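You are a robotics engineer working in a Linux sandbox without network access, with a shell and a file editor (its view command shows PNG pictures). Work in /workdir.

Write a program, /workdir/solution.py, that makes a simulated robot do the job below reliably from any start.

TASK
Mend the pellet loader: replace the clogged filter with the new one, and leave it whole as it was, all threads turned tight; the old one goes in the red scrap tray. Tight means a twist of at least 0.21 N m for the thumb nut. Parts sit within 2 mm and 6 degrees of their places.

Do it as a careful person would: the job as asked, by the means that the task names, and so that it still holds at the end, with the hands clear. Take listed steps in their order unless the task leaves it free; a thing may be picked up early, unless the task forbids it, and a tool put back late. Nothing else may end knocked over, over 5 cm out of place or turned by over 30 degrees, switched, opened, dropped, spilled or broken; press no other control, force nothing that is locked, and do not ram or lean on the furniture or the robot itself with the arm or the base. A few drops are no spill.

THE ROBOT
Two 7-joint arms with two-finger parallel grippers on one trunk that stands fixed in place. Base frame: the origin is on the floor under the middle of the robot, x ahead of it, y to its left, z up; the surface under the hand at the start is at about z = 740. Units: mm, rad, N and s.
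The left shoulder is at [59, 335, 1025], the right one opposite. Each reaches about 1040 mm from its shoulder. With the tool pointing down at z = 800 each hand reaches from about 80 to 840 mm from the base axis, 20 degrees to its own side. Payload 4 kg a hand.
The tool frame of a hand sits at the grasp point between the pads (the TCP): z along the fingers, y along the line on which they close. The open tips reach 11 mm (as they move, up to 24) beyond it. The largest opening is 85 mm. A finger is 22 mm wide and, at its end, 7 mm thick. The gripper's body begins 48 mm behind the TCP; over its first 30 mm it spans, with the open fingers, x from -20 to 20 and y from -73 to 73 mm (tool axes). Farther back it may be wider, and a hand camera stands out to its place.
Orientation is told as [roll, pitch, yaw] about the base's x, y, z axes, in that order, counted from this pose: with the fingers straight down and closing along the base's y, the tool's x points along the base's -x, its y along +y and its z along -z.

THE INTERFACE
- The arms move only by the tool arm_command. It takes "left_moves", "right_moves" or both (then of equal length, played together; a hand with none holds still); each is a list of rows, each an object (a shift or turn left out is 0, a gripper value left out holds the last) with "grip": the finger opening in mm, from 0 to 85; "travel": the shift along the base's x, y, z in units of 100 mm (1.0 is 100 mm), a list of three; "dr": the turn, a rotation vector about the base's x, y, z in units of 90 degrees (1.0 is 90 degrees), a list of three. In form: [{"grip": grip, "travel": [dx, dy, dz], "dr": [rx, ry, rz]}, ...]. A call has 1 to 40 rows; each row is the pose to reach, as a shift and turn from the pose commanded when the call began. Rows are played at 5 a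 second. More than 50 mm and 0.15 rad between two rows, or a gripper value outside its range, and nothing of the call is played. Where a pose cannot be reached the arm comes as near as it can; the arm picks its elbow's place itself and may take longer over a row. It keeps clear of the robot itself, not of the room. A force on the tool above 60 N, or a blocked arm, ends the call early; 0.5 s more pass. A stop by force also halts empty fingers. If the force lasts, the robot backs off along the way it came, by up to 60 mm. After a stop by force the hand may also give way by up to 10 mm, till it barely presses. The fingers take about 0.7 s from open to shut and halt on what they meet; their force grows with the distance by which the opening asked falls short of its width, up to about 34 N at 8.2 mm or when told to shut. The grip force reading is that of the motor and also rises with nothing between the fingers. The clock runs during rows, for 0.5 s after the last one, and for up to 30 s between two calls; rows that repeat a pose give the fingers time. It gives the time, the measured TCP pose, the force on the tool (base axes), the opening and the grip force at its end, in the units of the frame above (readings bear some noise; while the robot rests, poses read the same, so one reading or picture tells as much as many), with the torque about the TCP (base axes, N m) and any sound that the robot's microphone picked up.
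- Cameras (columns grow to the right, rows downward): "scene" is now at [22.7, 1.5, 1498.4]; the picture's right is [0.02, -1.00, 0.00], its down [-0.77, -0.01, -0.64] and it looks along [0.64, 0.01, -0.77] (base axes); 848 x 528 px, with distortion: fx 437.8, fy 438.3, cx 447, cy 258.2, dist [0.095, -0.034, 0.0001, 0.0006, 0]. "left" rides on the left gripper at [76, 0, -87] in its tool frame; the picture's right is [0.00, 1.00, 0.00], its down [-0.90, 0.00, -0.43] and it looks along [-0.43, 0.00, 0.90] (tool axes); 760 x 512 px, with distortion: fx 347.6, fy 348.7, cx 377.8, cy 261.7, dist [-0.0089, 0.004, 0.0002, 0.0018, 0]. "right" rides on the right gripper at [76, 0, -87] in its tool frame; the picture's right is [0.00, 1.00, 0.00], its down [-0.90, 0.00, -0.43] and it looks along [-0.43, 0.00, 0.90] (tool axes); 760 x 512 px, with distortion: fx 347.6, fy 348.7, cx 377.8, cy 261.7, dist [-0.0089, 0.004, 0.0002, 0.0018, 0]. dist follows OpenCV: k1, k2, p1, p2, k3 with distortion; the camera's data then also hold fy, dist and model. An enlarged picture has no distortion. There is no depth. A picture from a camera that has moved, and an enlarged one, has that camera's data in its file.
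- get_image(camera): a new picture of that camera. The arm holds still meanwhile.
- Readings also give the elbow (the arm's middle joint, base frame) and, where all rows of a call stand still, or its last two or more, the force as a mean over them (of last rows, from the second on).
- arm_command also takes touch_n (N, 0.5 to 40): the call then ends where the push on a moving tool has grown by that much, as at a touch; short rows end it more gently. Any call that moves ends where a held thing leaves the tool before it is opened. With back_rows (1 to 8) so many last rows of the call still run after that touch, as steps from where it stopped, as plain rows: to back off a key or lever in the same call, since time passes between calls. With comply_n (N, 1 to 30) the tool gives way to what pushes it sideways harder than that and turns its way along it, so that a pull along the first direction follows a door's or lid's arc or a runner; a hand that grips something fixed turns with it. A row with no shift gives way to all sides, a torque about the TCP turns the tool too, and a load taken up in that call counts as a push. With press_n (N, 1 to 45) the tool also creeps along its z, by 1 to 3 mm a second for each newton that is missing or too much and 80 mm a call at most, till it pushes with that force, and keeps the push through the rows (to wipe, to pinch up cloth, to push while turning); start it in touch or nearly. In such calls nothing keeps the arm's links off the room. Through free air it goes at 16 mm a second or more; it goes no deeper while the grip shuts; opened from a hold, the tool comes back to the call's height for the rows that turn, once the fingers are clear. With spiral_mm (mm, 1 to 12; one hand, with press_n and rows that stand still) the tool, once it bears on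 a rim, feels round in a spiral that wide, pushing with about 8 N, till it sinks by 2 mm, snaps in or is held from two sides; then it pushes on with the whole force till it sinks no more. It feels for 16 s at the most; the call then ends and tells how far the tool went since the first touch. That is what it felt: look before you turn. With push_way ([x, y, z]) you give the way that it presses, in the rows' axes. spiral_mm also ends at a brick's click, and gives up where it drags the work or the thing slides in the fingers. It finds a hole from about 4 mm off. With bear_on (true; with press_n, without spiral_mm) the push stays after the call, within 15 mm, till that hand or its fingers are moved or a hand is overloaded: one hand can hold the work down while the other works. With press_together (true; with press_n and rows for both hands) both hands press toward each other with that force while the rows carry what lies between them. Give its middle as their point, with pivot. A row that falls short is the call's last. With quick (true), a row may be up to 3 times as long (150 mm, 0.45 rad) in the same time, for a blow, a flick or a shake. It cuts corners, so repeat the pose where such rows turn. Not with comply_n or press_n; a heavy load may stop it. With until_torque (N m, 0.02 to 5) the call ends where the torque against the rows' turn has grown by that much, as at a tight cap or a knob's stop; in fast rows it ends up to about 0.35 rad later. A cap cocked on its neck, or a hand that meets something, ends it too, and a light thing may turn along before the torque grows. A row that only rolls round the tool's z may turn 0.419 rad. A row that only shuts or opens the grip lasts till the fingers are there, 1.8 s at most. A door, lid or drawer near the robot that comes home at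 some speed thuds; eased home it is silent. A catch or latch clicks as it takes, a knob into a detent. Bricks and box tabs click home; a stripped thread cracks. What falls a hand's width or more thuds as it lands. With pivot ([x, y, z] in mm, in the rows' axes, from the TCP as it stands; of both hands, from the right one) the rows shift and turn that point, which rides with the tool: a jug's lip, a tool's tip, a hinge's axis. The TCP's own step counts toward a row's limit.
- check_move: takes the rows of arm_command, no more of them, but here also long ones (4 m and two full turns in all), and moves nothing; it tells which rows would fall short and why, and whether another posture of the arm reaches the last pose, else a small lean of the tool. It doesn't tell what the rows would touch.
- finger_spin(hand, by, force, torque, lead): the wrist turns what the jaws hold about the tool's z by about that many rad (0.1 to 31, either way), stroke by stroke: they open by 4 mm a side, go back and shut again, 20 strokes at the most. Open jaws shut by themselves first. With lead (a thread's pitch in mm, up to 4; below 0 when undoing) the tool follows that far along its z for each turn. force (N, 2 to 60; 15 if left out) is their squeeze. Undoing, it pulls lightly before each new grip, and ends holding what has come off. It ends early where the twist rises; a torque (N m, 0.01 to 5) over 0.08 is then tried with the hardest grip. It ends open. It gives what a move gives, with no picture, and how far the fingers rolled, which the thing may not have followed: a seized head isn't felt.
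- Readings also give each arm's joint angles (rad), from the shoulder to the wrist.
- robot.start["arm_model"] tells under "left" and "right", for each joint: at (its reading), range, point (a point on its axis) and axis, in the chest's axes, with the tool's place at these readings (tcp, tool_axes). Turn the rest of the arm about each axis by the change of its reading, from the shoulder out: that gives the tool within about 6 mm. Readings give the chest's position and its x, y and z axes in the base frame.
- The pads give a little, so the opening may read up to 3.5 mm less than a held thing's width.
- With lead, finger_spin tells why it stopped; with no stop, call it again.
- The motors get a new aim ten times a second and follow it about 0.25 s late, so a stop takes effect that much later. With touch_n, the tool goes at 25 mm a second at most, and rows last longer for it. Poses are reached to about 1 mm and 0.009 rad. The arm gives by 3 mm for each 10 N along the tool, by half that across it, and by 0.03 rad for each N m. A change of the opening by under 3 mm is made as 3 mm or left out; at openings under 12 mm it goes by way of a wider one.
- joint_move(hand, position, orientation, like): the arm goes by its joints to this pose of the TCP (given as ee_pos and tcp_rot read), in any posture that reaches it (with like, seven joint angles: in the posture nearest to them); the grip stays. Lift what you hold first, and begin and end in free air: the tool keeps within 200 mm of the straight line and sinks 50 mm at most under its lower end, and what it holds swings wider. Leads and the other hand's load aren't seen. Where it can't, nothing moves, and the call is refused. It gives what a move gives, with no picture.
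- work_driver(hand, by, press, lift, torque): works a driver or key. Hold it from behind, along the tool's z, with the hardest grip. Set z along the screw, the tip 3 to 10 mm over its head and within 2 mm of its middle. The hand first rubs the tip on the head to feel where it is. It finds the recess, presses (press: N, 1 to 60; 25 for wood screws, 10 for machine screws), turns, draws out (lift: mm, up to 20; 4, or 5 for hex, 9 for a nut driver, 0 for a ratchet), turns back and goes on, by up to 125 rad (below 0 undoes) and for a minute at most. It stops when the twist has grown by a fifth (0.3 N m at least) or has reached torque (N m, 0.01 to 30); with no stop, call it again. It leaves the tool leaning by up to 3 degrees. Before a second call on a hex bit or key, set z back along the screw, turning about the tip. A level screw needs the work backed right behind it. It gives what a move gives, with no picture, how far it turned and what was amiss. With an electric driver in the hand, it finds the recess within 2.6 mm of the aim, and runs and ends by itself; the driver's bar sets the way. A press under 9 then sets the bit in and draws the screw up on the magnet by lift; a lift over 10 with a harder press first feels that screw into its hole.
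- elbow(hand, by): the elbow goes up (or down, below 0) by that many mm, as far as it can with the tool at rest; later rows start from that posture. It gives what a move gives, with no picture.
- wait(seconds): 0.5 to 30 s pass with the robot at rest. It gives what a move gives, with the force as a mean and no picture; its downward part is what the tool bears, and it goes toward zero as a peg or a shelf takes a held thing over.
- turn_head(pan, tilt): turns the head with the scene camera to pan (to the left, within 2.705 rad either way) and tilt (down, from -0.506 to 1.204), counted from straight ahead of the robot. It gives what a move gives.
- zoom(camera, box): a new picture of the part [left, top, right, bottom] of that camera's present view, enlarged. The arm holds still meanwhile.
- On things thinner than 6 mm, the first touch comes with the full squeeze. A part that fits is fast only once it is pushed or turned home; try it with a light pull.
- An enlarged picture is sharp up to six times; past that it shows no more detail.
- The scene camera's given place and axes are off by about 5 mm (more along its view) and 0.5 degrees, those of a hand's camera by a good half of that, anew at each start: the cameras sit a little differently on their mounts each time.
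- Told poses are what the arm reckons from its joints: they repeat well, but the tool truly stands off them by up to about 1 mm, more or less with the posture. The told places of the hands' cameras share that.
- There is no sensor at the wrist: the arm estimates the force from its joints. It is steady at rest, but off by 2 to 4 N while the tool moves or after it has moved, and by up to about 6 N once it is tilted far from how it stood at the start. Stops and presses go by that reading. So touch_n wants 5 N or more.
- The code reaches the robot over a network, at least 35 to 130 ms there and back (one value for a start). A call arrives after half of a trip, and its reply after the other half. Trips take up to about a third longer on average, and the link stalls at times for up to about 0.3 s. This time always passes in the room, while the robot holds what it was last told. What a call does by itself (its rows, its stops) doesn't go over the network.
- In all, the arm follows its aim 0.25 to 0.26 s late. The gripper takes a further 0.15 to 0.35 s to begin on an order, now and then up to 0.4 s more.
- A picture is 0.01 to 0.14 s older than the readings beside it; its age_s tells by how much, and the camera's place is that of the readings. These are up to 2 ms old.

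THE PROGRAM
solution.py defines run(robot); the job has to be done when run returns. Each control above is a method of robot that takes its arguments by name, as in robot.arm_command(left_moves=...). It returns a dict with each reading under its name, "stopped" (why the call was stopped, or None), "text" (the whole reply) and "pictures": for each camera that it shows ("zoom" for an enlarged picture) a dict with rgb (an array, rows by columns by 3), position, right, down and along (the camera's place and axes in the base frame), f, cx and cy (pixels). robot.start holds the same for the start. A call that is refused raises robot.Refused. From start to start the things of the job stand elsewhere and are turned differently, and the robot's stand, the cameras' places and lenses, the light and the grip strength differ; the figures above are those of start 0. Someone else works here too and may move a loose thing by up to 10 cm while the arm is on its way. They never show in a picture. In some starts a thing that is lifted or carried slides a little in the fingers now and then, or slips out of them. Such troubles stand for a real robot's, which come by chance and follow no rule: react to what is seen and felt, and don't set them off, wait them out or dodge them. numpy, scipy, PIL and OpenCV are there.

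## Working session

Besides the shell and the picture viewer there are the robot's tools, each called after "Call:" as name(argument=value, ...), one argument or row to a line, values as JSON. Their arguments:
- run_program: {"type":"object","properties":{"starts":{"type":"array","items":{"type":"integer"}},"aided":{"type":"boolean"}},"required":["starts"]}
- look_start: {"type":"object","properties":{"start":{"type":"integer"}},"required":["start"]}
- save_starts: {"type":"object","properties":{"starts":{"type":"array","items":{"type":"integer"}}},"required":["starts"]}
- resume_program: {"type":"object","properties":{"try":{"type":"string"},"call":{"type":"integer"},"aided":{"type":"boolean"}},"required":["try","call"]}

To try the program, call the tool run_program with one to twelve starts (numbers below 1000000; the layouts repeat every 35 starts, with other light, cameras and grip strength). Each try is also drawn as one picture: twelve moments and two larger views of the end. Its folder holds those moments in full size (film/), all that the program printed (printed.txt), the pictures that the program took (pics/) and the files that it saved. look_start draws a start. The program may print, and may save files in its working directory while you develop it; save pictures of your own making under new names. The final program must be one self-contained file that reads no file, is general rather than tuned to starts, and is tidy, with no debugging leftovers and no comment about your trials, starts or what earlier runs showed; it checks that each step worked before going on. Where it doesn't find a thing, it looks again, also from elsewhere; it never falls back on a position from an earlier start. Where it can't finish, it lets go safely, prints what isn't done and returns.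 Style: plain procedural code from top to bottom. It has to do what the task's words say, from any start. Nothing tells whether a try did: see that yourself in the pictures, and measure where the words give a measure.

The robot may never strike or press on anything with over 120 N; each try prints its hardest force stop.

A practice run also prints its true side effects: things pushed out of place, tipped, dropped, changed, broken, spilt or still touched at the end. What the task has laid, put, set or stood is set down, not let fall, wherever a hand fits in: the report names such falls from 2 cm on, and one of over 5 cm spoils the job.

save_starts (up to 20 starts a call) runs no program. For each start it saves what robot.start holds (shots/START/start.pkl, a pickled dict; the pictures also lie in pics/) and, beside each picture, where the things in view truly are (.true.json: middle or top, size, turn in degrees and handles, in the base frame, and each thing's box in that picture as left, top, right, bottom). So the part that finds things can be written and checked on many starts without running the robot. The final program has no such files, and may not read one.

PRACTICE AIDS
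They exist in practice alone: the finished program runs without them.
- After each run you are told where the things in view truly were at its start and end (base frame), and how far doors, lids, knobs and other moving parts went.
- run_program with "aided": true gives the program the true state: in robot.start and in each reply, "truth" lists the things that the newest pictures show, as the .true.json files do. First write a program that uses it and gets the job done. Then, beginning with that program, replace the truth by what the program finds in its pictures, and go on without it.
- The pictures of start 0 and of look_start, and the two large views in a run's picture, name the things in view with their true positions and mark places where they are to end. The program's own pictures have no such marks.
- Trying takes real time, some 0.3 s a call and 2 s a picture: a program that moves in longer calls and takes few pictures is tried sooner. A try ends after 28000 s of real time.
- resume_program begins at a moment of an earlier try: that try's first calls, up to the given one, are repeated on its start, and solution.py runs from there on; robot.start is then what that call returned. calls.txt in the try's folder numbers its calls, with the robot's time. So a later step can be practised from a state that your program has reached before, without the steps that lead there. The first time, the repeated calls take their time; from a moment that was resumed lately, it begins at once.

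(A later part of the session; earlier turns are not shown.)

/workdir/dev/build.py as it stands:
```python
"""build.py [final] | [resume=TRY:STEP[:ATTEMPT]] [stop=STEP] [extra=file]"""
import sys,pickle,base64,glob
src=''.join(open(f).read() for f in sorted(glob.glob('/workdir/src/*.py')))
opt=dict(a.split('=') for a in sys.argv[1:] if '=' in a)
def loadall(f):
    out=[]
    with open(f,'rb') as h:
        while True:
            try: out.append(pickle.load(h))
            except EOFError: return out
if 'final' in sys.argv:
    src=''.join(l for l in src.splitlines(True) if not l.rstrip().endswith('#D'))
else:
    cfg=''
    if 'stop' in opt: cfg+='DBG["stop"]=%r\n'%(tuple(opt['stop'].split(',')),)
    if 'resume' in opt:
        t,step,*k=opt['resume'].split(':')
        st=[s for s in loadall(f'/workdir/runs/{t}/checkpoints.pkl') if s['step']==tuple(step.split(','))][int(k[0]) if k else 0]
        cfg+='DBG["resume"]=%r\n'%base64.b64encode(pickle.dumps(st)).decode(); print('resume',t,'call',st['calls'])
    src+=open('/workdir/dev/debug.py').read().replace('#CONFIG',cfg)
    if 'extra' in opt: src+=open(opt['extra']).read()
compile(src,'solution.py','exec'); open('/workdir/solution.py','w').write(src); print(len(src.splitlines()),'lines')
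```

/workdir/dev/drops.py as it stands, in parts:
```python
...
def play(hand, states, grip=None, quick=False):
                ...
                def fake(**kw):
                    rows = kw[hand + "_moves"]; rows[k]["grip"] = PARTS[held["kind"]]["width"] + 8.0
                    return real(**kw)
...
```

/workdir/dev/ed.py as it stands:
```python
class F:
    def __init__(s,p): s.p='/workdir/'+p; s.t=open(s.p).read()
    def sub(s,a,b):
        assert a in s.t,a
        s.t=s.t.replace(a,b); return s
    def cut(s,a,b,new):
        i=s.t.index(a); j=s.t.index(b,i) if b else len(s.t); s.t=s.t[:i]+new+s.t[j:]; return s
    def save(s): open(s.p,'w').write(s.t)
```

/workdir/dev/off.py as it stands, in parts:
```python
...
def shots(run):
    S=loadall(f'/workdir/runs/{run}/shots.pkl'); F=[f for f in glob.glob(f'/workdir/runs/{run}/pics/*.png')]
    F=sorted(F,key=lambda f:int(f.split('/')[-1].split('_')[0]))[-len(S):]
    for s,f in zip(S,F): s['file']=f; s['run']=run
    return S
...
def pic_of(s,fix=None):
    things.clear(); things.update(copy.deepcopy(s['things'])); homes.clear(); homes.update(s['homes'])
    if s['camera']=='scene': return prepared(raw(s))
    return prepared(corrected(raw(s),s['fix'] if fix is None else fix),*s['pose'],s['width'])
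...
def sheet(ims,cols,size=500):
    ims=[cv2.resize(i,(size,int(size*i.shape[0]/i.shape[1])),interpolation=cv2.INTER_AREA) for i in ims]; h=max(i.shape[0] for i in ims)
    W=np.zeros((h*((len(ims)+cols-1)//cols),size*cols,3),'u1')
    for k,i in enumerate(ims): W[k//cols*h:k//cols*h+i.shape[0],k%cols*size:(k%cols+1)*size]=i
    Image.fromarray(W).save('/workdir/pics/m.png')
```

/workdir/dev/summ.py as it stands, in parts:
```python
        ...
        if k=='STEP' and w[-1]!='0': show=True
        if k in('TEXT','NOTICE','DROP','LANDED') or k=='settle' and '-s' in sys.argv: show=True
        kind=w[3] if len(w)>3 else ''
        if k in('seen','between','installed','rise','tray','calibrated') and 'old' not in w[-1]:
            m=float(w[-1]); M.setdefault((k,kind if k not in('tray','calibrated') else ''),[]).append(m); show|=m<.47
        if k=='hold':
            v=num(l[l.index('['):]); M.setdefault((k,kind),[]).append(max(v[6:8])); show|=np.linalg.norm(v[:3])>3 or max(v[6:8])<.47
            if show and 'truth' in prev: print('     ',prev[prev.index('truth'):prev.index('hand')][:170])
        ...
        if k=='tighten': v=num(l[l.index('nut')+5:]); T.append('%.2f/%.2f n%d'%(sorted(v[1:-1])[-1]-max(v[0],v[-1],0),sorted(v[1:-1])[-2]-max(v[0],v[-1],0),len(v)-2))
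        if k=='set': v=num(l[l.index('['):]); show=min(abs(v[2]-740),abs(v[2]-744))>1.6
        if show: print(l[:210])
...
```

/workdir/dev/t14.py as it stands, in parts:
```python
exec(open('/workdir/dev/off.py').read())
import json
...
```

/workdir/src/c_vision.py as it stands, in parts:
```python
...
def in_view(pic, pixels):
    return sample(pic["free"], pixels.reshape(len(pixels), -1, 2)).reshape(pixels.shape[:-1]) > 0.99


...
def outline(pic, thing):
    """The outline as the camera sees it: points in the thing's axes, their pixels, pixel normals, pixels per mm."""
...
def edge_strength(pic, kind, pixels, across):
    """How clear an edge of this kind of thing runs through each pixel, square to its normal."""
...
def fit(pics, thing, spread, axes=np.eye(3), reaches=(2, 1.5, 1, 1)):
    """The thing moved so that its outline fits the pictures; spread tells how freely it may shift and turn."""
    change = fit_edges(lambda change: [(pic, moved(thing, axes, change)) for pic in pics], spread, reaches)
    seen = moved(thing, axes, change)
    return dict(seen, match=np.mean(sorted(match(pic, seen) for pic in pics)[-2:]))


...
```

```bash
cd /workdir && python3 - <<'EOF'
exec(open('dev/ed.py').read())
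F('dev/summ.py').sub("if k in('TEXT','NOTICE','DROP','LANDED')","if k in('TEXT','NOTICE','DROP','LANDED','SEARCH','RIGHTING')").sub("show|=m<.47","show|=m<.5").sub("max(v[6:8])<.47","max(v[6:8])<.5").sub("show=min(abs(v[2]-740),abs(v[2]-744))>1.6","show=min(abs(v[3]-740),abs(v[3]-744))>2 or v[4]>4").save()
EOF
python3 dev/summ.py 023; sed -n 1,75p runs/023_start99/log.txt | cut -c1-200
```

```text
== 023_start22
  33.5 #16 calibrated [  5.19  -1.18  -2.09   0.     0.     0.   658.66 149.51  -0.01] [  5.03  -1.49  -2.1   -0.     0.     0.   658.66 149.53  -0.01] 0.449
      truth [('thumb nut', [516.0, 80.0, 785.0], 776.0, 6.0, 0)] 
 249.1 #138 hold nut 3 [-3.25 -0.46  0.18] [ 0.    0.   -0.18] [(0.78), (0.8)] [515.11  80.25 776.1 ]
 365.8 #217 SEARCH cover [405.07 163.68 760.  ] [404.25 166.07 754.5 ] 0.000 0.808
   tight 0.47/0.46 n12 13° | 0.60/0.54 n11 14° | 0.56/0.45 n9 9°
== 023_start28
  33.8 #16 calibrated [  1.     1.26   1.35   0.     0.     0.   711.56 100.65  -0.  ] [  1.06   0.43   1.45  -0.    -0.     0.   711.51 100.67  -0.01] 0.412
   tight 0.51/0.48 n8 21° | 0.39/0.36 n26 19° | 0.49/0.44 n5 7°
== 023_start7
  33.0 #16 calibrated [  1.78  -3.18   1.26   0.     0.     0.   659.32   0.79  -0.  ] [  2.46  -2.9    1.22   0.    -0.    -0.   659.36   0.89   0.  ] 0.413
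   tight 0.38/0.28 n4 8° | 0.62/0.54 n10 15° | 0.64/0.46 n4 12°
== 023_start99
  34.4 #16 calibrated [  1.86   1.79  -3.32   0.     0.     0.   660.52   0.23  -0.  ] [  1.65   2.25  -3.32   0.    -0.     0.01 660.54   0.24  -0.01] 0.407
      truth [('thumb nut', [513.0, -81.0, 784.0], 775.0, 162.0, 1)] 
 261.0 #138 hold nut 3 [ 2.64  1.56 -0.25] [-0.   -0.    0.23] [(0.66), (0.69)] [513.5  -80.08 774.87]
 330.7 #181 tray [ 644.38 -192.96  740.33] 2.433 0.461
 332.4 #183 tray [ 644.83 -193.07  740.33] 2.433 0.474
   tight 0.51/0.37 n5 16° | 0.49/0.37 n6 17° | 0.43/0.42 n4 4°
{'calibrated ': '0.41-0.41', 'seen nut': '0.53-0.70', 'rise nut': '0.55-0.64', 'hold nut': '0.56-0.69', 'seen lid': '0.53-0.55', 'between lid': '0.54-0.58', 'hold lid': '0.54-0.58', 'seen cover': '0.75-0.79', 'between cover': '0.78-0.80', 'hold cover': '0.79-0.83', 'seen old': '0.62-0.69', 'between old': '0.63-0.69', 'hold old': '0.54-0.57', 'tray ': '0.46-0.63', 'seen new': '0.77-0.84', 'between new': '0.82-0.83', 'hold new': '0.78-0.79', 'installed new': '0.73-0.78', 'installed cover': '0.77-0.80', 'installed lid': '0.50-0.54', 'between nut': '0.52-0.67'}
   0.0 #0 STEP unfold ('left',) 0
   7.0 #1 STEP unfold ('right',) 0
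  14.2 #2 STEP find_spares () 0
  14.2 #4 new [(array([500.49,  30.38, 740.  ]), np.float64(0.8261785927058766))]
  14.2 #4 STEP find_loader () 0
  14.2 #6 loader [637.5   5.    0. ] 0.000 0.749
  20.9 #8   truth [] hand [576.02  39.4  949.74  -0.51   0.4 ]
  20.9 #8 loader [662.5   5.    0. ] -0.035 0.611
  20.9 #8 STEP calibrate () 0
  23.3 #10   truth [] hand [635.79  19.39 954.6   -0.49   0.  ]
  27.1 #12   truth [] hand [665.88  37.08 919.2   -1.99   0.01]
  30.8 #14   truth [] hand [636.27  19.06 904.8   -0.49   0.01]
  34.4 #16   truth [] hand [636.81 -15.29 919.8    1.01   0.  ]
  34.4 #16   lids [(array([662.56,   1.42, 820.  ]), np.float64(-0.0014613801432555576), np.float64(0.4046354380291526)), (array([661.51,  -1.35, 820.  ]), np.float64(0.0015484478485896294), np.float6
  34.4 #16 calibrated [  1.86   1.79  -3.32   0.     0.     0.   660.52   0.23  -0.  ] [  1.65   2.25  -3.32   0.    -0.     0.01 660.54   0.24  -0.01] 0.407
  34.4 #16 STEP remove ('nut 1',) 0
  41.3 #18   truth [('thumb nut', [740.0, 0.0, 834.0], 825.0, -90.0, 0)] hand [740.45  -0.35 882.56  -0.     0.36]
  41.3 #18   sight new filter [496.93  17.8  740.  ] -6.000 0.000
  41.3 #18   sight nut 1 [740.11   0.73 825.  ] -0.916 0.577
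  41.3 #18 seen nut 1 [740.11   0.73 825.  ] -0.396 0.577
  51.1 #23 loose [-0.23  0.67  0.05]
  68.7 #30   truth [('thumb nut', [740.0, 0.0, 839.0], 830.0, -118.0, 0)] hand [740.55   0.97 838.26   0.01   0.36]
  68.7 #30 rise nut 1 5.900 [0.46 0.09 6.12] 0.596
  76.0 #36   truth [('thumb nut', [740.0, 0.0, 839.0], 830.0, 48.0, 0)] hand [739.75   1.17 843.96   0.01   0.36]
  76.0 #36 rise nut 1 6.921 [0.45 0.01 5.95] 0.567
  83.1 #42   truth [('thumb nut', [740.0, 0.0, 840.0], 831.0, -136.0, 0)] hand [739.82   0.88 843.45   0.01   0.36]
  83.1 #42 rise nut 1 6.747 [0.31 0.1  6.71] 0.550
  90.8 #46 stroke 7.051 -0.129 [  2.    0.  -11.3] 30.0
 100.1 #51 stroke 7.389 0.160 [ 0.   0.8 -9.4] 29.7
 109.9 #56 stroke 7.500 0.160 [  1.1  -0.1 -11.5] 28.7
 119.5 #61 stroke 7.500 -0.029 [  0.2   0.2 -10.2] 29.7
 129.1 #66 stroke 7.500 5.012 [ 2.6  1.4 -0.7] 30.0
 133.9 #70   truth [('thumb nut', [711.0, 151.0, 785.0], 775.0, -61.0, 1)] hand [709.78 151.11 788.69  -0.51   0.36]
 133.9 #70 hold nut 1 [ 0.1   1.41 -0.1 ] [-0.   -0.    0.26] [np.float64(0.6), np.float64(0.6)] [711.02 151.5  775.6 ]
 133.9 #70   sight new filter [510.65  23.54 740.  ] -0.041 0.033
 136.1 #71 set down [710.54 149.77 739.97] 739.896 0.447
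 139.2 #75   truth [('thumb nut', [711.0, 149.0, 749.0], 740.0, -61.0, 0)] hand [708.95 150.01 796.85  -0.52   0.36]
 139.2 #75   sight nut 1 [710.9  149.87 740.  ] -2.260 0.626
 139.2 #75 STEP remove ('nut 2',) 0
 143.3 #78   truth [('thumb nut', [620.0, 69.0, 834.0], 825.0, -90.0, 0)] hand [621.11  70.37 882.5   -1.05   0.01]
 143.3 #78   sight new filter [512.19  27.76 740.  ] -0.662 0.857
 143.3 #78   sight nut 1 [711.92 148.81 740.  ] -1.259 0.673
 143.3 #78   sight nut 2 [620.7   69.69 825.  ] -0.400 0.705
 143.3 #78 seen nut 2 [620.7   69.69 825.  ] -0.390 0.705
 152.0 #83 loose [-0.28 -0.04  0.03]
 170.3 #90   truth [('thumb nut', [620.0, 69.0, 840.0], 831.0, 90.0, 0)] hand [620.37  69.54 838.1   -1.05   0.01]
 170.3 #90 rise nut 2 5.900 [0.18 0.05 5.68] 0.596
 177.6 #96   truth [('thumb nut', [620.0, 69.0, 840.0], 831.0, -71.0, 0)] hand [620.57  69.44 843.3   -1.05   0.01]
 177.6 #96 rise nut 2 6.476 [ 0.04 -0.03  6.12] 0.629
 185.0 #102   truth [('thumb nut', [620.0, 69.0, 841.0], 832.0, 131.0, 0)] hand [620.57  69.34 843.7   -1.05   0.01]
 185.0 #102 rise nut 2 6.921 [-0.06  0.05  6.66] 0.645
 194.8 #106 stroke 7.500 4.600 [ 1.6 -0.3  0.6] 29.7
 201.6 #110   truth [('thumb nut', [583.0, 160.0, 785.0], 776.0, -86.0, 0)] hand [581.29 160.71 787.9   -0.31   0.01]
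 201.6 #110 hold nut 2 [ 2.62  1.12 -0.07] [-0.   -0.    0.38] [np.float64(0.64), np.float64(0.71)] [583.57 161.05 775.45]
 201.6 #110   sight new filter [511.05  26.43 740.  ] 0.332 0.559
 201.6 #110   sight nut 1 [697.03 156.61 740.  ] -6.019 0.127
 201.6 #110   sight nut 1 [647.49  75.51 740.  ] -0.735 0.175
 205.8 #111 set down [580.4  160.48 739.65] 739.628 0.155
 208.8 #115   truth [('thumb nut', [580.0, 160.0, 749.0], 740.0, -86.0, 0)] hand [577.81 159.96 796.3   -0.31   0.01]
 208.8 #115   sight nut 2 [580.77 160.33 740.  ] -0.037 0.715
 208.8 #115 STEP remove ('nut 3',) 0
 214.7 #118   truth [('thumb nut', [620.0, -69.0, 834.0], 825.0, -90.0, 0)] hand [619.93 -68.75 882.5   -2.1    0.  ]
 214.7 #118   sight new filter [513.53  28.6  740.  ] -0.227 0.839
 214.7 #118   sight nut 1 [718.64 131.74 740.  ] -6.207 0.227
 214.7 #118   sight nut 2 [569.09 141.27 740.  ] -6.000 0.000
 214.7 #118   sight nut 3 [621.1  -68.72 825.  ] 0.645 0.663
 214.7 #118 seen nut 3 [621.1  -68.72 825.  ] -0.381 0.663
 224.4 #123 loose [-0.39  0.29 -0.06]
 243.9 #130   truth [('thumb nut', [620.0, -69.0, 841.0], 832.0, 32.0, 0)] hand [620.61 -68.15 838.4   -2.09   0.  ]
 243.9 #130 rise nut 3 5.900 [-0.43 -0.17  7.2 ] 0.569
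 254.0 #134 stroke 7.500 4.799 [ 2.5 -0.1  1.3] 29.7
 261.0 #138   truth [('thumb nut', [513.0, -81.0, 784.0], 775.0, 162.0, 1)] hand [510.83 -79.38 787.9   -0.73   0.01]
 261.0 #138 hold nut 3 [ 2.64  1.56 -0.25] [-0.   -0.    0.23] [np.float64(0.66), np.float64(0.69)] [513.5  -80.08 774.87]
 261.0 #138   sight new filter [516.31  23.04 740.  ] -5.573 0.164
 261.0 #138   sight nut 1 [693.38 126.7  740.  ] -6.000 0.000
```

```bash
cd /workdir && rm -rf src_023 && cp -r src src_023 && cat > dev/t16.py <<'EOF'
exec(open('/workdir/dev/off.py').read())
ims=[]; R={}
for run in ('023_start99','023_start22','023_start7','023_start28'):
    S=shots(run); fix=S[-3]['fix'] if 'fix' in S[-3] else None
    fix=[s for s in S if s['camera']=='left'][-1]['fix']; H=S[-1]['homes']
    L=[s for s in S if s['camera']=='left'][:5]
    for j,s in enumerate(L):
        pic=pic_of(s,fix); t=fit([pic],H['lid'],(1,1,1,0,0,.01))
        local,pixels,across,scale=outline(pic,t)
        offsets = 0.5 * np.arange(-13, 14)
        strength = edge_strength(pic, 'lid', pixels[:, None] + offsets[:, None] * across[:, None], across)
        on, beside = strength[:, np.abs(offsets) <= max(0.8, 0.45 * scale)].max(1), strength[:, np.abs(offsets) >= 3].mean(1)
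        v=(on-beside)/(on+beside+.05); ok=in_view(pic,pixels)
        r=np.hypot(local[:,0],local[:,1])
        for k in np.where(ok)[0]:
            key=(round(local[k,2],1), 'lug' if r[k]>68.5 else '')
            R.setdefault(key,[]).append(v[k])
        if j in (0,1,3) and len(ims)<6:
            im=cv2.resize((255*(pic['rgb']/255.)**.6).astype('u1'),None,fx=3,fy=3,interpolation=cv2.INTER_CUBIC)
            for u,w in zip(pixels[ok],v[ok]): cv2.circle(im,tuple(np.round(u*3+1).astype(int)),2,(0,255,0) if w>.45 else (255,255,0) if w>.2 else (255,0,0),-1)
            c=(pixels[ok].mean(0)*3).astype(int); h=int(110*scale*3); im=im[max(0,c[1]-h):c[1]+h,max(0,c[0]-h):c[0]+h]; ims.append(np.ascontiguousarray(im))
        print(run,j,'%.2f'%t['match'])
for k in sorted(R): print(k,len(R[k]),'%.2f'%np.mean(R[k]))
sheet(ims,3,600)
EOF
python3 dev/t16.py
```

```text
023_start99 0 0.40
023_start99 1 0.41
023_start99 2 0.52
023_start99 3 0.39
023_start99 4 0.32
023_start22 0 0.39
023_start22 1 0.42
023_start22 2 0.53
023_start22 3 0.41
023_start22 4 0.43
023_start7 0 0.42
023_start7 1 0.42
023_start7 2 0.49
023_start7 3 0.42
023_start7 4 0.33
023_start28 0 0.42
023_start28 1 0.38
023_start28 2 0.50
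023_start28 3 0.41
023_start28 4 0.37
(np.float64(0.3), 'lug') 383 0.59
(np.float64(4.5), '') 1440 0.75
(np.float64(4.5), 'lug') 948 -0.02
(np.float64(5.0), 'lug') 819 -0.00
(np.float64(36.1), '') 1200 0.52
(np.float64(47.0), '') 307 0.57
(np.float64(60.2), '') 494 0.76
(np.float64(63.0), '') 800 0.27
```

View /workdir/pics/m.png

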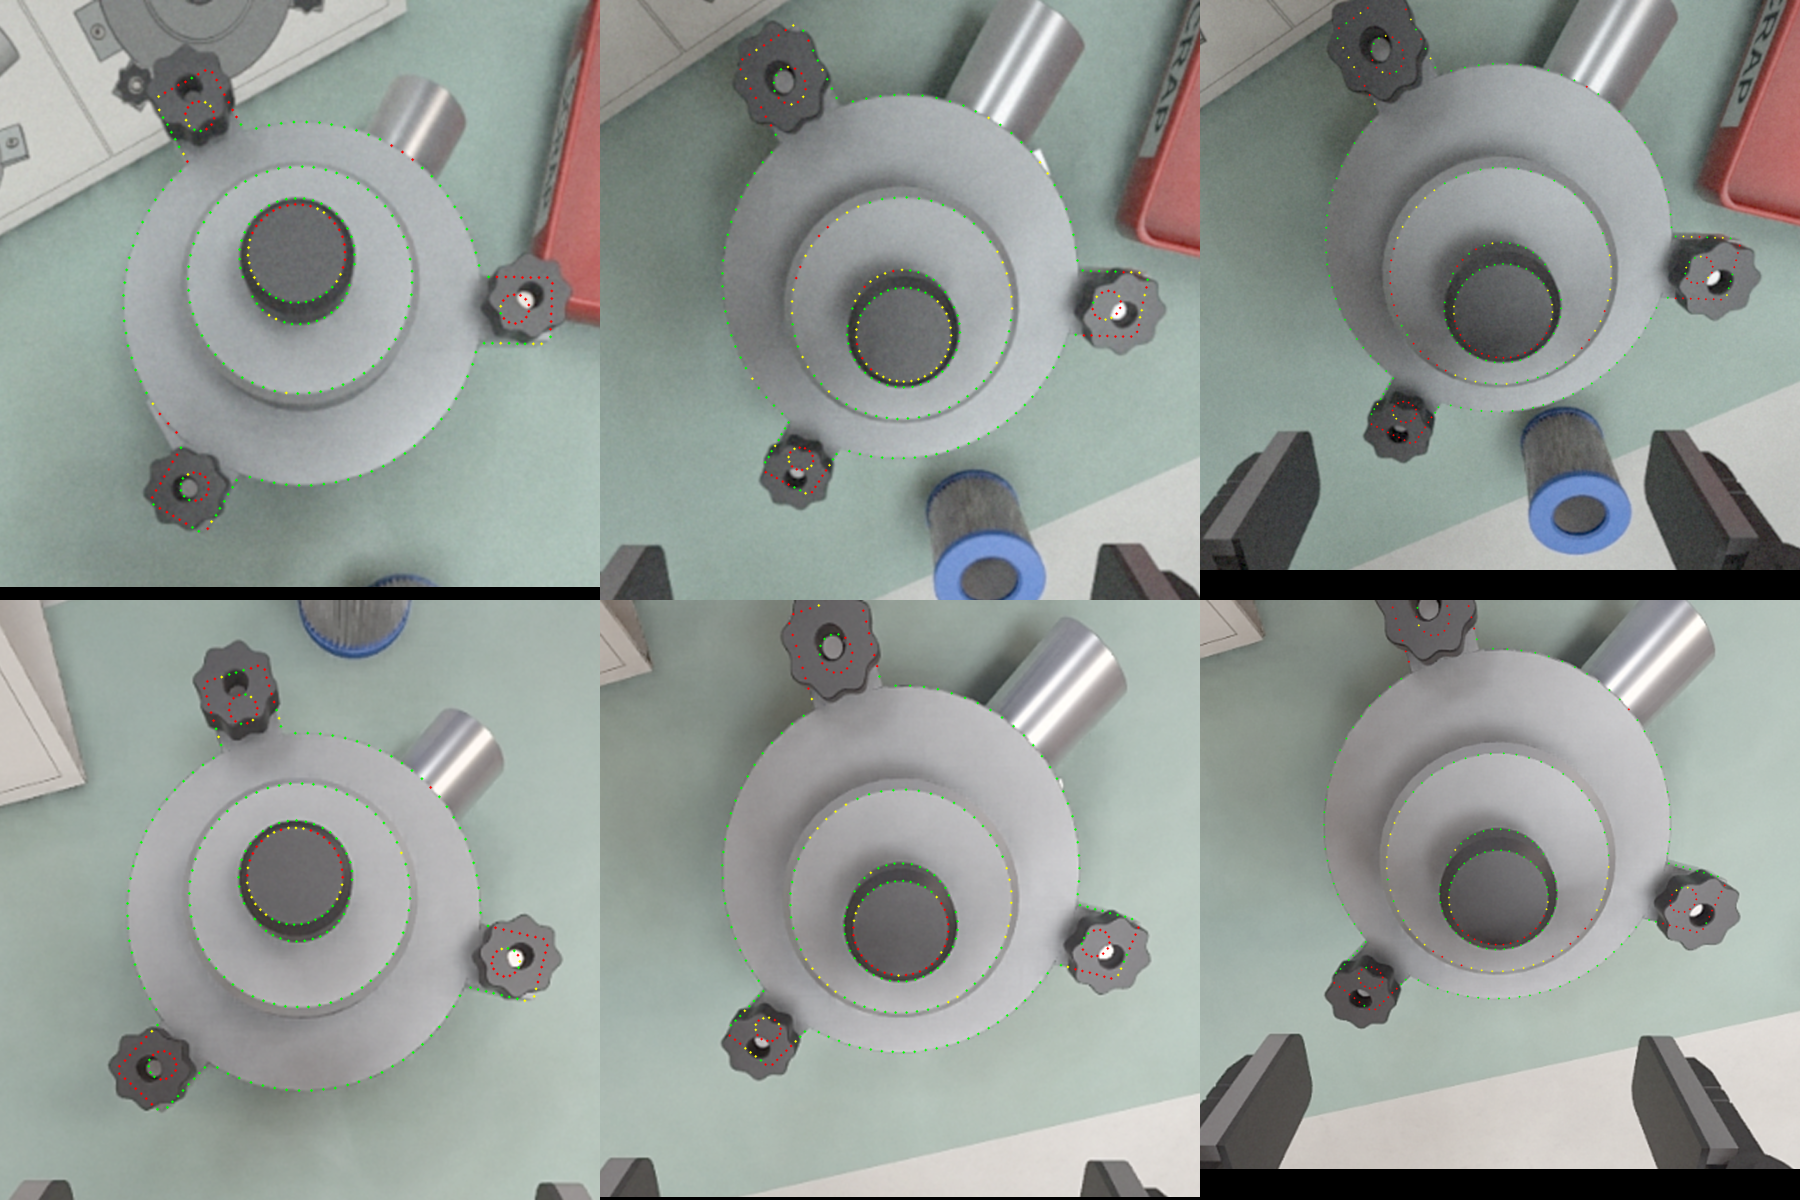

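```bash
cd /workdir && sed -i 's/PARTS\[held\["kind"\]\]\["width"\] + 8.0/min(float(held["width"]) + 9.0, 85.0)/' dev/drops.py && python3 dev/build.py extra=dev/drops.py
```

```text
1589 lines
```

Call:
run_program(
  starts=[46,47,49,50,53,56,59,52],
  aided=true,
)

```text
start 46: the program ran to its end; ended at 801 s after 477 calls; force stops 0; side effects: none; picture: runs/024_start46/film.png
truly, at the start (base frame, mm): new filter middle [747.0, -46.0, 776.0], turned 175.0 degrees; housing lid middle [673.0, 100.0, 851.0], turned -90.0 degrees; thumb nut middle [740.0, 100.0, 834.0], turned -90.0 degrees; thumb nut middle [620.0, 170.0, 834.0], turned -90.0 degrees; thumb nut middle [620.0, 31.0, 834.0], turned -90.0 degrees; red scrap tray top [618.0, -165.0, 744.0], turned 100.0 degrees; scrap tray middle [618.0, -165.0, 757.0], turned 100.0 degrees
truly, at the end (base frame, mm): housing lid middle [673.0, 100.0, 851.0], turned -90.0 degrees; thumb nut middle [740.0, 100.0, 834.0], turned -97.0 degrees; thumb nut middle [620.0, 170.0, 834.0], turned 162.0 degrees; thumb nut middle [620.0, 31.0, 834.0], turned 101.0 degrees; clogged filter middle [618.0, -166.0, 780.0], turned -110.0 degrees; red scrap tray top [618.0, -165.0, 744.0], turned 100.0 degrees; scrap tray middle [618.0, -165.0, 757.0], turned 100.0 degrees
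remove lid: dropped
remove lid: dropped
fasten nut 3: dropped
fasten nut 3: dropped
The new filter is in, the loader is closed and tight, and the clogged filter is in the tray.

start 47: the program ran to its end; ended at 739 s after 368 calls; force stops 0; side effects: none; picture: runs/024_start47/film.png
truly, at the start (base frame, mm): new filter middle [582.0, 196.0, 776.0], turned 74.0 degrees; housing lid middle [723.0, 150.0, 851.0], turned -90.0 degrees; thumb nut middle [790.0, 150.0, 834.0], turned -90.0 degrees; thumb nut middle [670.0, 220.0, 834.0], turned -90.0 degrees; thumb nut middle [670.0, 81.0, 834.0], turned -90.0 degrees; red scrap tray top [750.0, -180.0, 744.0], turned -90.0 degrees
truly, at the end (base frame, mm): new filter middle [432.0, 286.0, 776.0], turned 54.0 degrees; filter cover middle [710.0, 150.0, 833.0], turned -90.0 degrees; housing lid middle [469.0, 189.0, 769.0], turned -77.0 degrees; thumb nut middle [730.0, 299.0, 749.0], turned -119.0 degrees; thumb nut middle [630.0, 311.0, 749.0], turned -68.0 degrees; thumb nut middle [580.0, 40.0, 749.0], turned -133.0 degrees; clogged filter middle [710.0, 150.0, 790.0], turned -90.0 degrees; red scrap tray top [750.0, -180.0, 744.0], turned -90.0 degrees
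remove lid: dropped
remove lid: the lid is nowhere to be seen
remove lid: the lid is nowhere to be seen
remove lid: the lid is nowhere to be seen
remove lid: debug abort
remove lid: debug abort
Not done (giving up): remove lid, remove cover, scrap old filter, install new filter, install cover, install lid, fasten nut 1, fasten nut 2, fasten nut 3, check_scrap old filter

start 49: the program ran to its end; ended at 1943 s after 1251 calls; force stops 0; side effects: none; picture: runs/024_start49/film.png
truly, at the start (base frame, mm): new filter middle [714.0, -60.0, 776.0], turned 164.0 degrees; housing lid middle [673.0, 100.0, 851.0], turned -90.0 degrees; thumb nut middle [740.0, 100.0, 834.0], turned -90.0 degrees; thumb nut middle [620.0, 169.0, 834.0], turned -90.0 degrees; thumb nut middle [620.0, 31.0, 834.0], turned -90.0 degrees; red scrap tray top [700.0, -230.0, 744.0], turned -90.0 degrees
truly, at the end (base frame, mm): housing lid middle [673.0, 100.0, 851.0], turned -91.0 degrees; thumb nut middle [740.0, 100.0, 834.0], turned -132.0 degrees; thumb nut middle [620.0, 169.0, 834.0], turned 43.0 degrees; thumb nut middle [532.0, -11.0, 749.0], turned -21.0 degrees; clogged filter middle [701.0, -237.0, 780.0], turned 165.0 degrees; red scrap tray top [701.0, -236.0, 744.0], turned -88.0 degrees
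scrap old filter: dropped
install cover: dropped
fasten nut 1: dropped
fasten nut 2: dropped
fasten nut 2: dropped
fasten nut 3: the nut 3 could not be gripped
fasten nut 3: the nut 3 could not be gripped
fasten nut 3: the nut 3 could not be gripped
fasten nut 3: the nut 3 could not be gripped
fasten nut 3: debug abort
fasten nut 3: debug abort
Not done (giving up): fasten nut 3, check_scrap old filter

start 50: the program ran to its end; ended at 648 s after 364 calls; force stops 0; side effects: none; picture: runs/024_start50/film.png
truly, at the start (base frame, mm): new filter middle [607.0, -86.0, 776.0], turned 168.0 degrees; housing lid middle [673.0, 100.0, 851.0], turned -90.0 degrees; thumb nut middle [740.0, 100.0, 834.0], turned -90.0 degrees; thumb nut middle [620.0, 170.0, 834.0], turned -90.0 degrees; thumb nut middle [620.0, 31.0, 834.0], turned -90.0 degrees; red scrap tray top [700.0, -230.0, 744.0], turned -90.0 degrees
truly, at the end (base frame, mm): new filter middle [607.0, -86.0, 776.0], turned 168.0 degrees; filter cover middle [701.0, 259.0, 755.0], turned -90.0 degrees; housing lid middle [423.0, 100.0, 771.0], turned -90.0 degrees; thumb nut middle [690.0, 370.0, 749.0], turned 136.0 degrees; thumb nut middle [533.0, 210.0, 749.0], turned 0.0 degrees; thumb nut middle [531.0, -10.0, 749.0], turned 48.0 degrees; clogged filter middle [970.0, -44.0, 768.0], turned 11.0 degrees; red scrap tray top [700.0, -231.0, 744.0], turned -90.0 degrees
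remove nut 1: dropped
remove nut 1: dropped
remove nut 3: dropped
scrap old filter: dropped
scrap old filter: there is no way to get the fingers round the old filter
scrap old filter: there is no way to get the fingers round the old filter
scrap old filter: there is no way to get the fingers round the old filter
scrap old filter: debug abort
scrap old filter: debug abort
Not done (giving up): scrap old filter, install new filter, install cover, install lid, fasten nut 1, fasten nut 2, fasten nut 3, check_scrap old filter

start 53: the program ran to its end; ended at 835 s after 521 calls; force stops 0; side effects: none; picture: runs/024_start53/film.png
truly, at the start (base frame, mm): new filter middle [529.0, 30.0, 776.0], turned -172.0 degrees; housing lid middle [673.0, 150.0, 851.0], turned -90.0 degrees; thumb nut middle [740.0, 150.0, 834.0], turned -90.0 degrees; thumb nut middle [620.0, 220.0, 834.0], turned -90.0 degrees; thumb nut middle [620.0, 81.0, 834.0], turned -90.0 degrees; red scrap tray top [700.0, -180.0, 744.0], turned -90.0 degrees
truly, at the end (base frame, mm): housing lid middle [673.0, 150.0, 851.0], turned -90.0 degrees; thumb nut middle [740.0, 150.0, 834.0], turned -85.0 degrees; thumb nut middle [620.0, 220.0, 834.0], turned -133.0 degrees; thumb nut middle [620.0, 81.0, 834.0], turned 81.0 degrees; clogged filter middle [701.0, -179.0, 780.0], turned -107.0 degrees; red scrap tray top [700.0, -180.0, 744.0], turned -90.0 degrees
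remove nut 3: dropped
remove cover: dropped
remove cover: dropped
scrap old filter: dropped
install lid: dropped
fasten nut 3: dropped
fasten nut 3: the nut 3 has shifted in the fingers
The new filter is in, the loader is closed and tight, and the clogged filter is in the tray.

start 56: the program ran to its end; ended at 791 s after 373 calls; force stops 0; side effects: none; picture: runs/024_start56/film.png
truly, at the start (base frame, mm): new filter middle [479.0, 11.0, 776.0], turned -70.0 degrees; housing lid middle [673.0, 200.0, 851.0], turned -90.0 degrees; thumb nut middle [740.0, 200.0, 834.0], turned -90.0 degrees; thumb nut middle [620.0, 269.0, 834.0], turned -90.0 degrees; thumb nut middle [620.0, 131.0, 834.0], turned -90.0 degrees; red scrap tray top [700.0, -130.0, 744.0], turned -90.0 degrees
truly, at the end (base frame, mm): new filter middle [479.0, 11.0, 776.0], turned -70.0 degrees; filter cover middle [660.0, 200.0, 833.0], turned -90.0 degrees; housing lid middle [757.0, 477.0, 781.0], turned 20.0 degrees; thumb nut middle [731.0, 337.0, 749.0], turned 27.0 degrees; thumb nut middle [530.0, 309.0, 749.0], turned -51.0 degrees; thumb nut middle [520.0, 130.0, 749.0], turned -57.0 degrees; clogged filter middle [660.0, 200.0, 790.0], turned -90.0 degrees; red scrap tray top [700.0, -130.0, 744.0], turned -90.0 degrees
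remove nut 1: dropped
remove nut 2: dropped
remove lid: dropped
remove lid: the lid is nowhere to be seen
remove lid: the lid is nowhere to be seen
remove lid: the lid is nowhere to be seen
remove lid: debug abort
remove lid: debug abort
Not done (giving up): remove lid, remove cover, scrap old filter, install new filter, install cover, install lid, fasten nut 1, fasten nut 2, fasten nut 3, check_scrap old filter

start 59: the program ran to its end; ended at 427 s after 225 calls; force stops 0; side effects: none; picture: runs/024_start59/film.png
truly, at the start (base frame, mm): new filter middle [490.0, -61.0, 776.0], turned 42.0 degrees; housing lid middle [673.0, 0.0, 851.0], turned -90.0 degrees; thumb nut middle [740.0, 0.0, 834.0], turned -90.0 degrees; thumb nut middle [620.0, 69.0, 834.0], turned -90.0 degrees; thumb nut middle [620.0, -69.0, 834.0], turned -90.0 degrees; red scrap tray top [631.0, -215.0, 744.0], turned -89.0 degrees; scrap tray middle [631.0, -215.0, 757.0], turned -89.0 degrees
truly, at the end (base frame, mm): new filter middle [490.0, -61.0, 776.0], turned 42.0 degrees; housing lid middle [673.0, 0.0, 851.0], turned -90.0 degrees; thumb nut middle [710.0, 150.0, 749.0], turned -96.0 degrees; thumb nut middle [601.0, 189.0, 749.0], turned -113.0 degrees; thumb nut middle [577.0, -61.0, 749.0], turned -151.0 degrees; red scrap tray top [631.0, -215.0, 744.0], turned -89.0 degrees; scrap tray middle [631.0, -215.0, 757.0], turned -89.0 degrees
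remove nut 2: dropped
remove nut 3: dropped
remove nut 3: there is no way to get the fingers round the nut 3
remove nut 3: there is no way to get the fingers round the nut 3
remove nut 3: there is no way to get the fingers round the nut 3
remove nut 3: debug abort
remove nut 3: debug abort
Not done (giving up): remove nut 3, remove lid, remove cover, scrap old filter, install new filter, install cover, install lid, fasten nut 1, fasten nut 2, fasten nut 3, check_scrap old filter

start 52: the program ran to its end; ended at 804 s after 503 calls; force stops 0; side effects: none; picture: runs/024_start52/film.png
truly, at the start (base frame, mm): new filter middle [576.0, -106.0, 776.0], turned 154.0 degrees; housing lid middle [673.0, 100.0, 851.0], turned -90.0 degrees; thumb nut middle [740.0, 100.0, 834.0], turned -90.0 degrees; thumb nut middle [620.0, 170.0, 834.0], turned -90.0 degrees; thumb nut middle [620.0, 31.0, 834.0], turned -90.0 degrees; red scrap tray top [729.0, -81.0, 744.0], turned 34.0 degrees
truly, at the end (base frame, mm): housing lid middle [673.0, 100.0, 851.0], turned -90.0 degrees; thumb nut middle [740.0, 100.0, 834.0], turned -119.0 degrees; thumb nut middle [620.0, 170.0, 834.0], turned 42.0 degrees; thumb nut middle [620.0, 31.0, 834.0], turned 99.0 degrees; clogged filter middle [736.0, -78.0, 780.0], turned -105.0 degrees; red scrap tray top [729.0, -81.0, 744.0], turned 34.0 degrees
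install cover: dropped
install lid: dropped
fasten nut 2: dropped
fasten nut 2: dropped
The new filter is in, the loader is closed and tight, and the clogged filter is in the tray.
```

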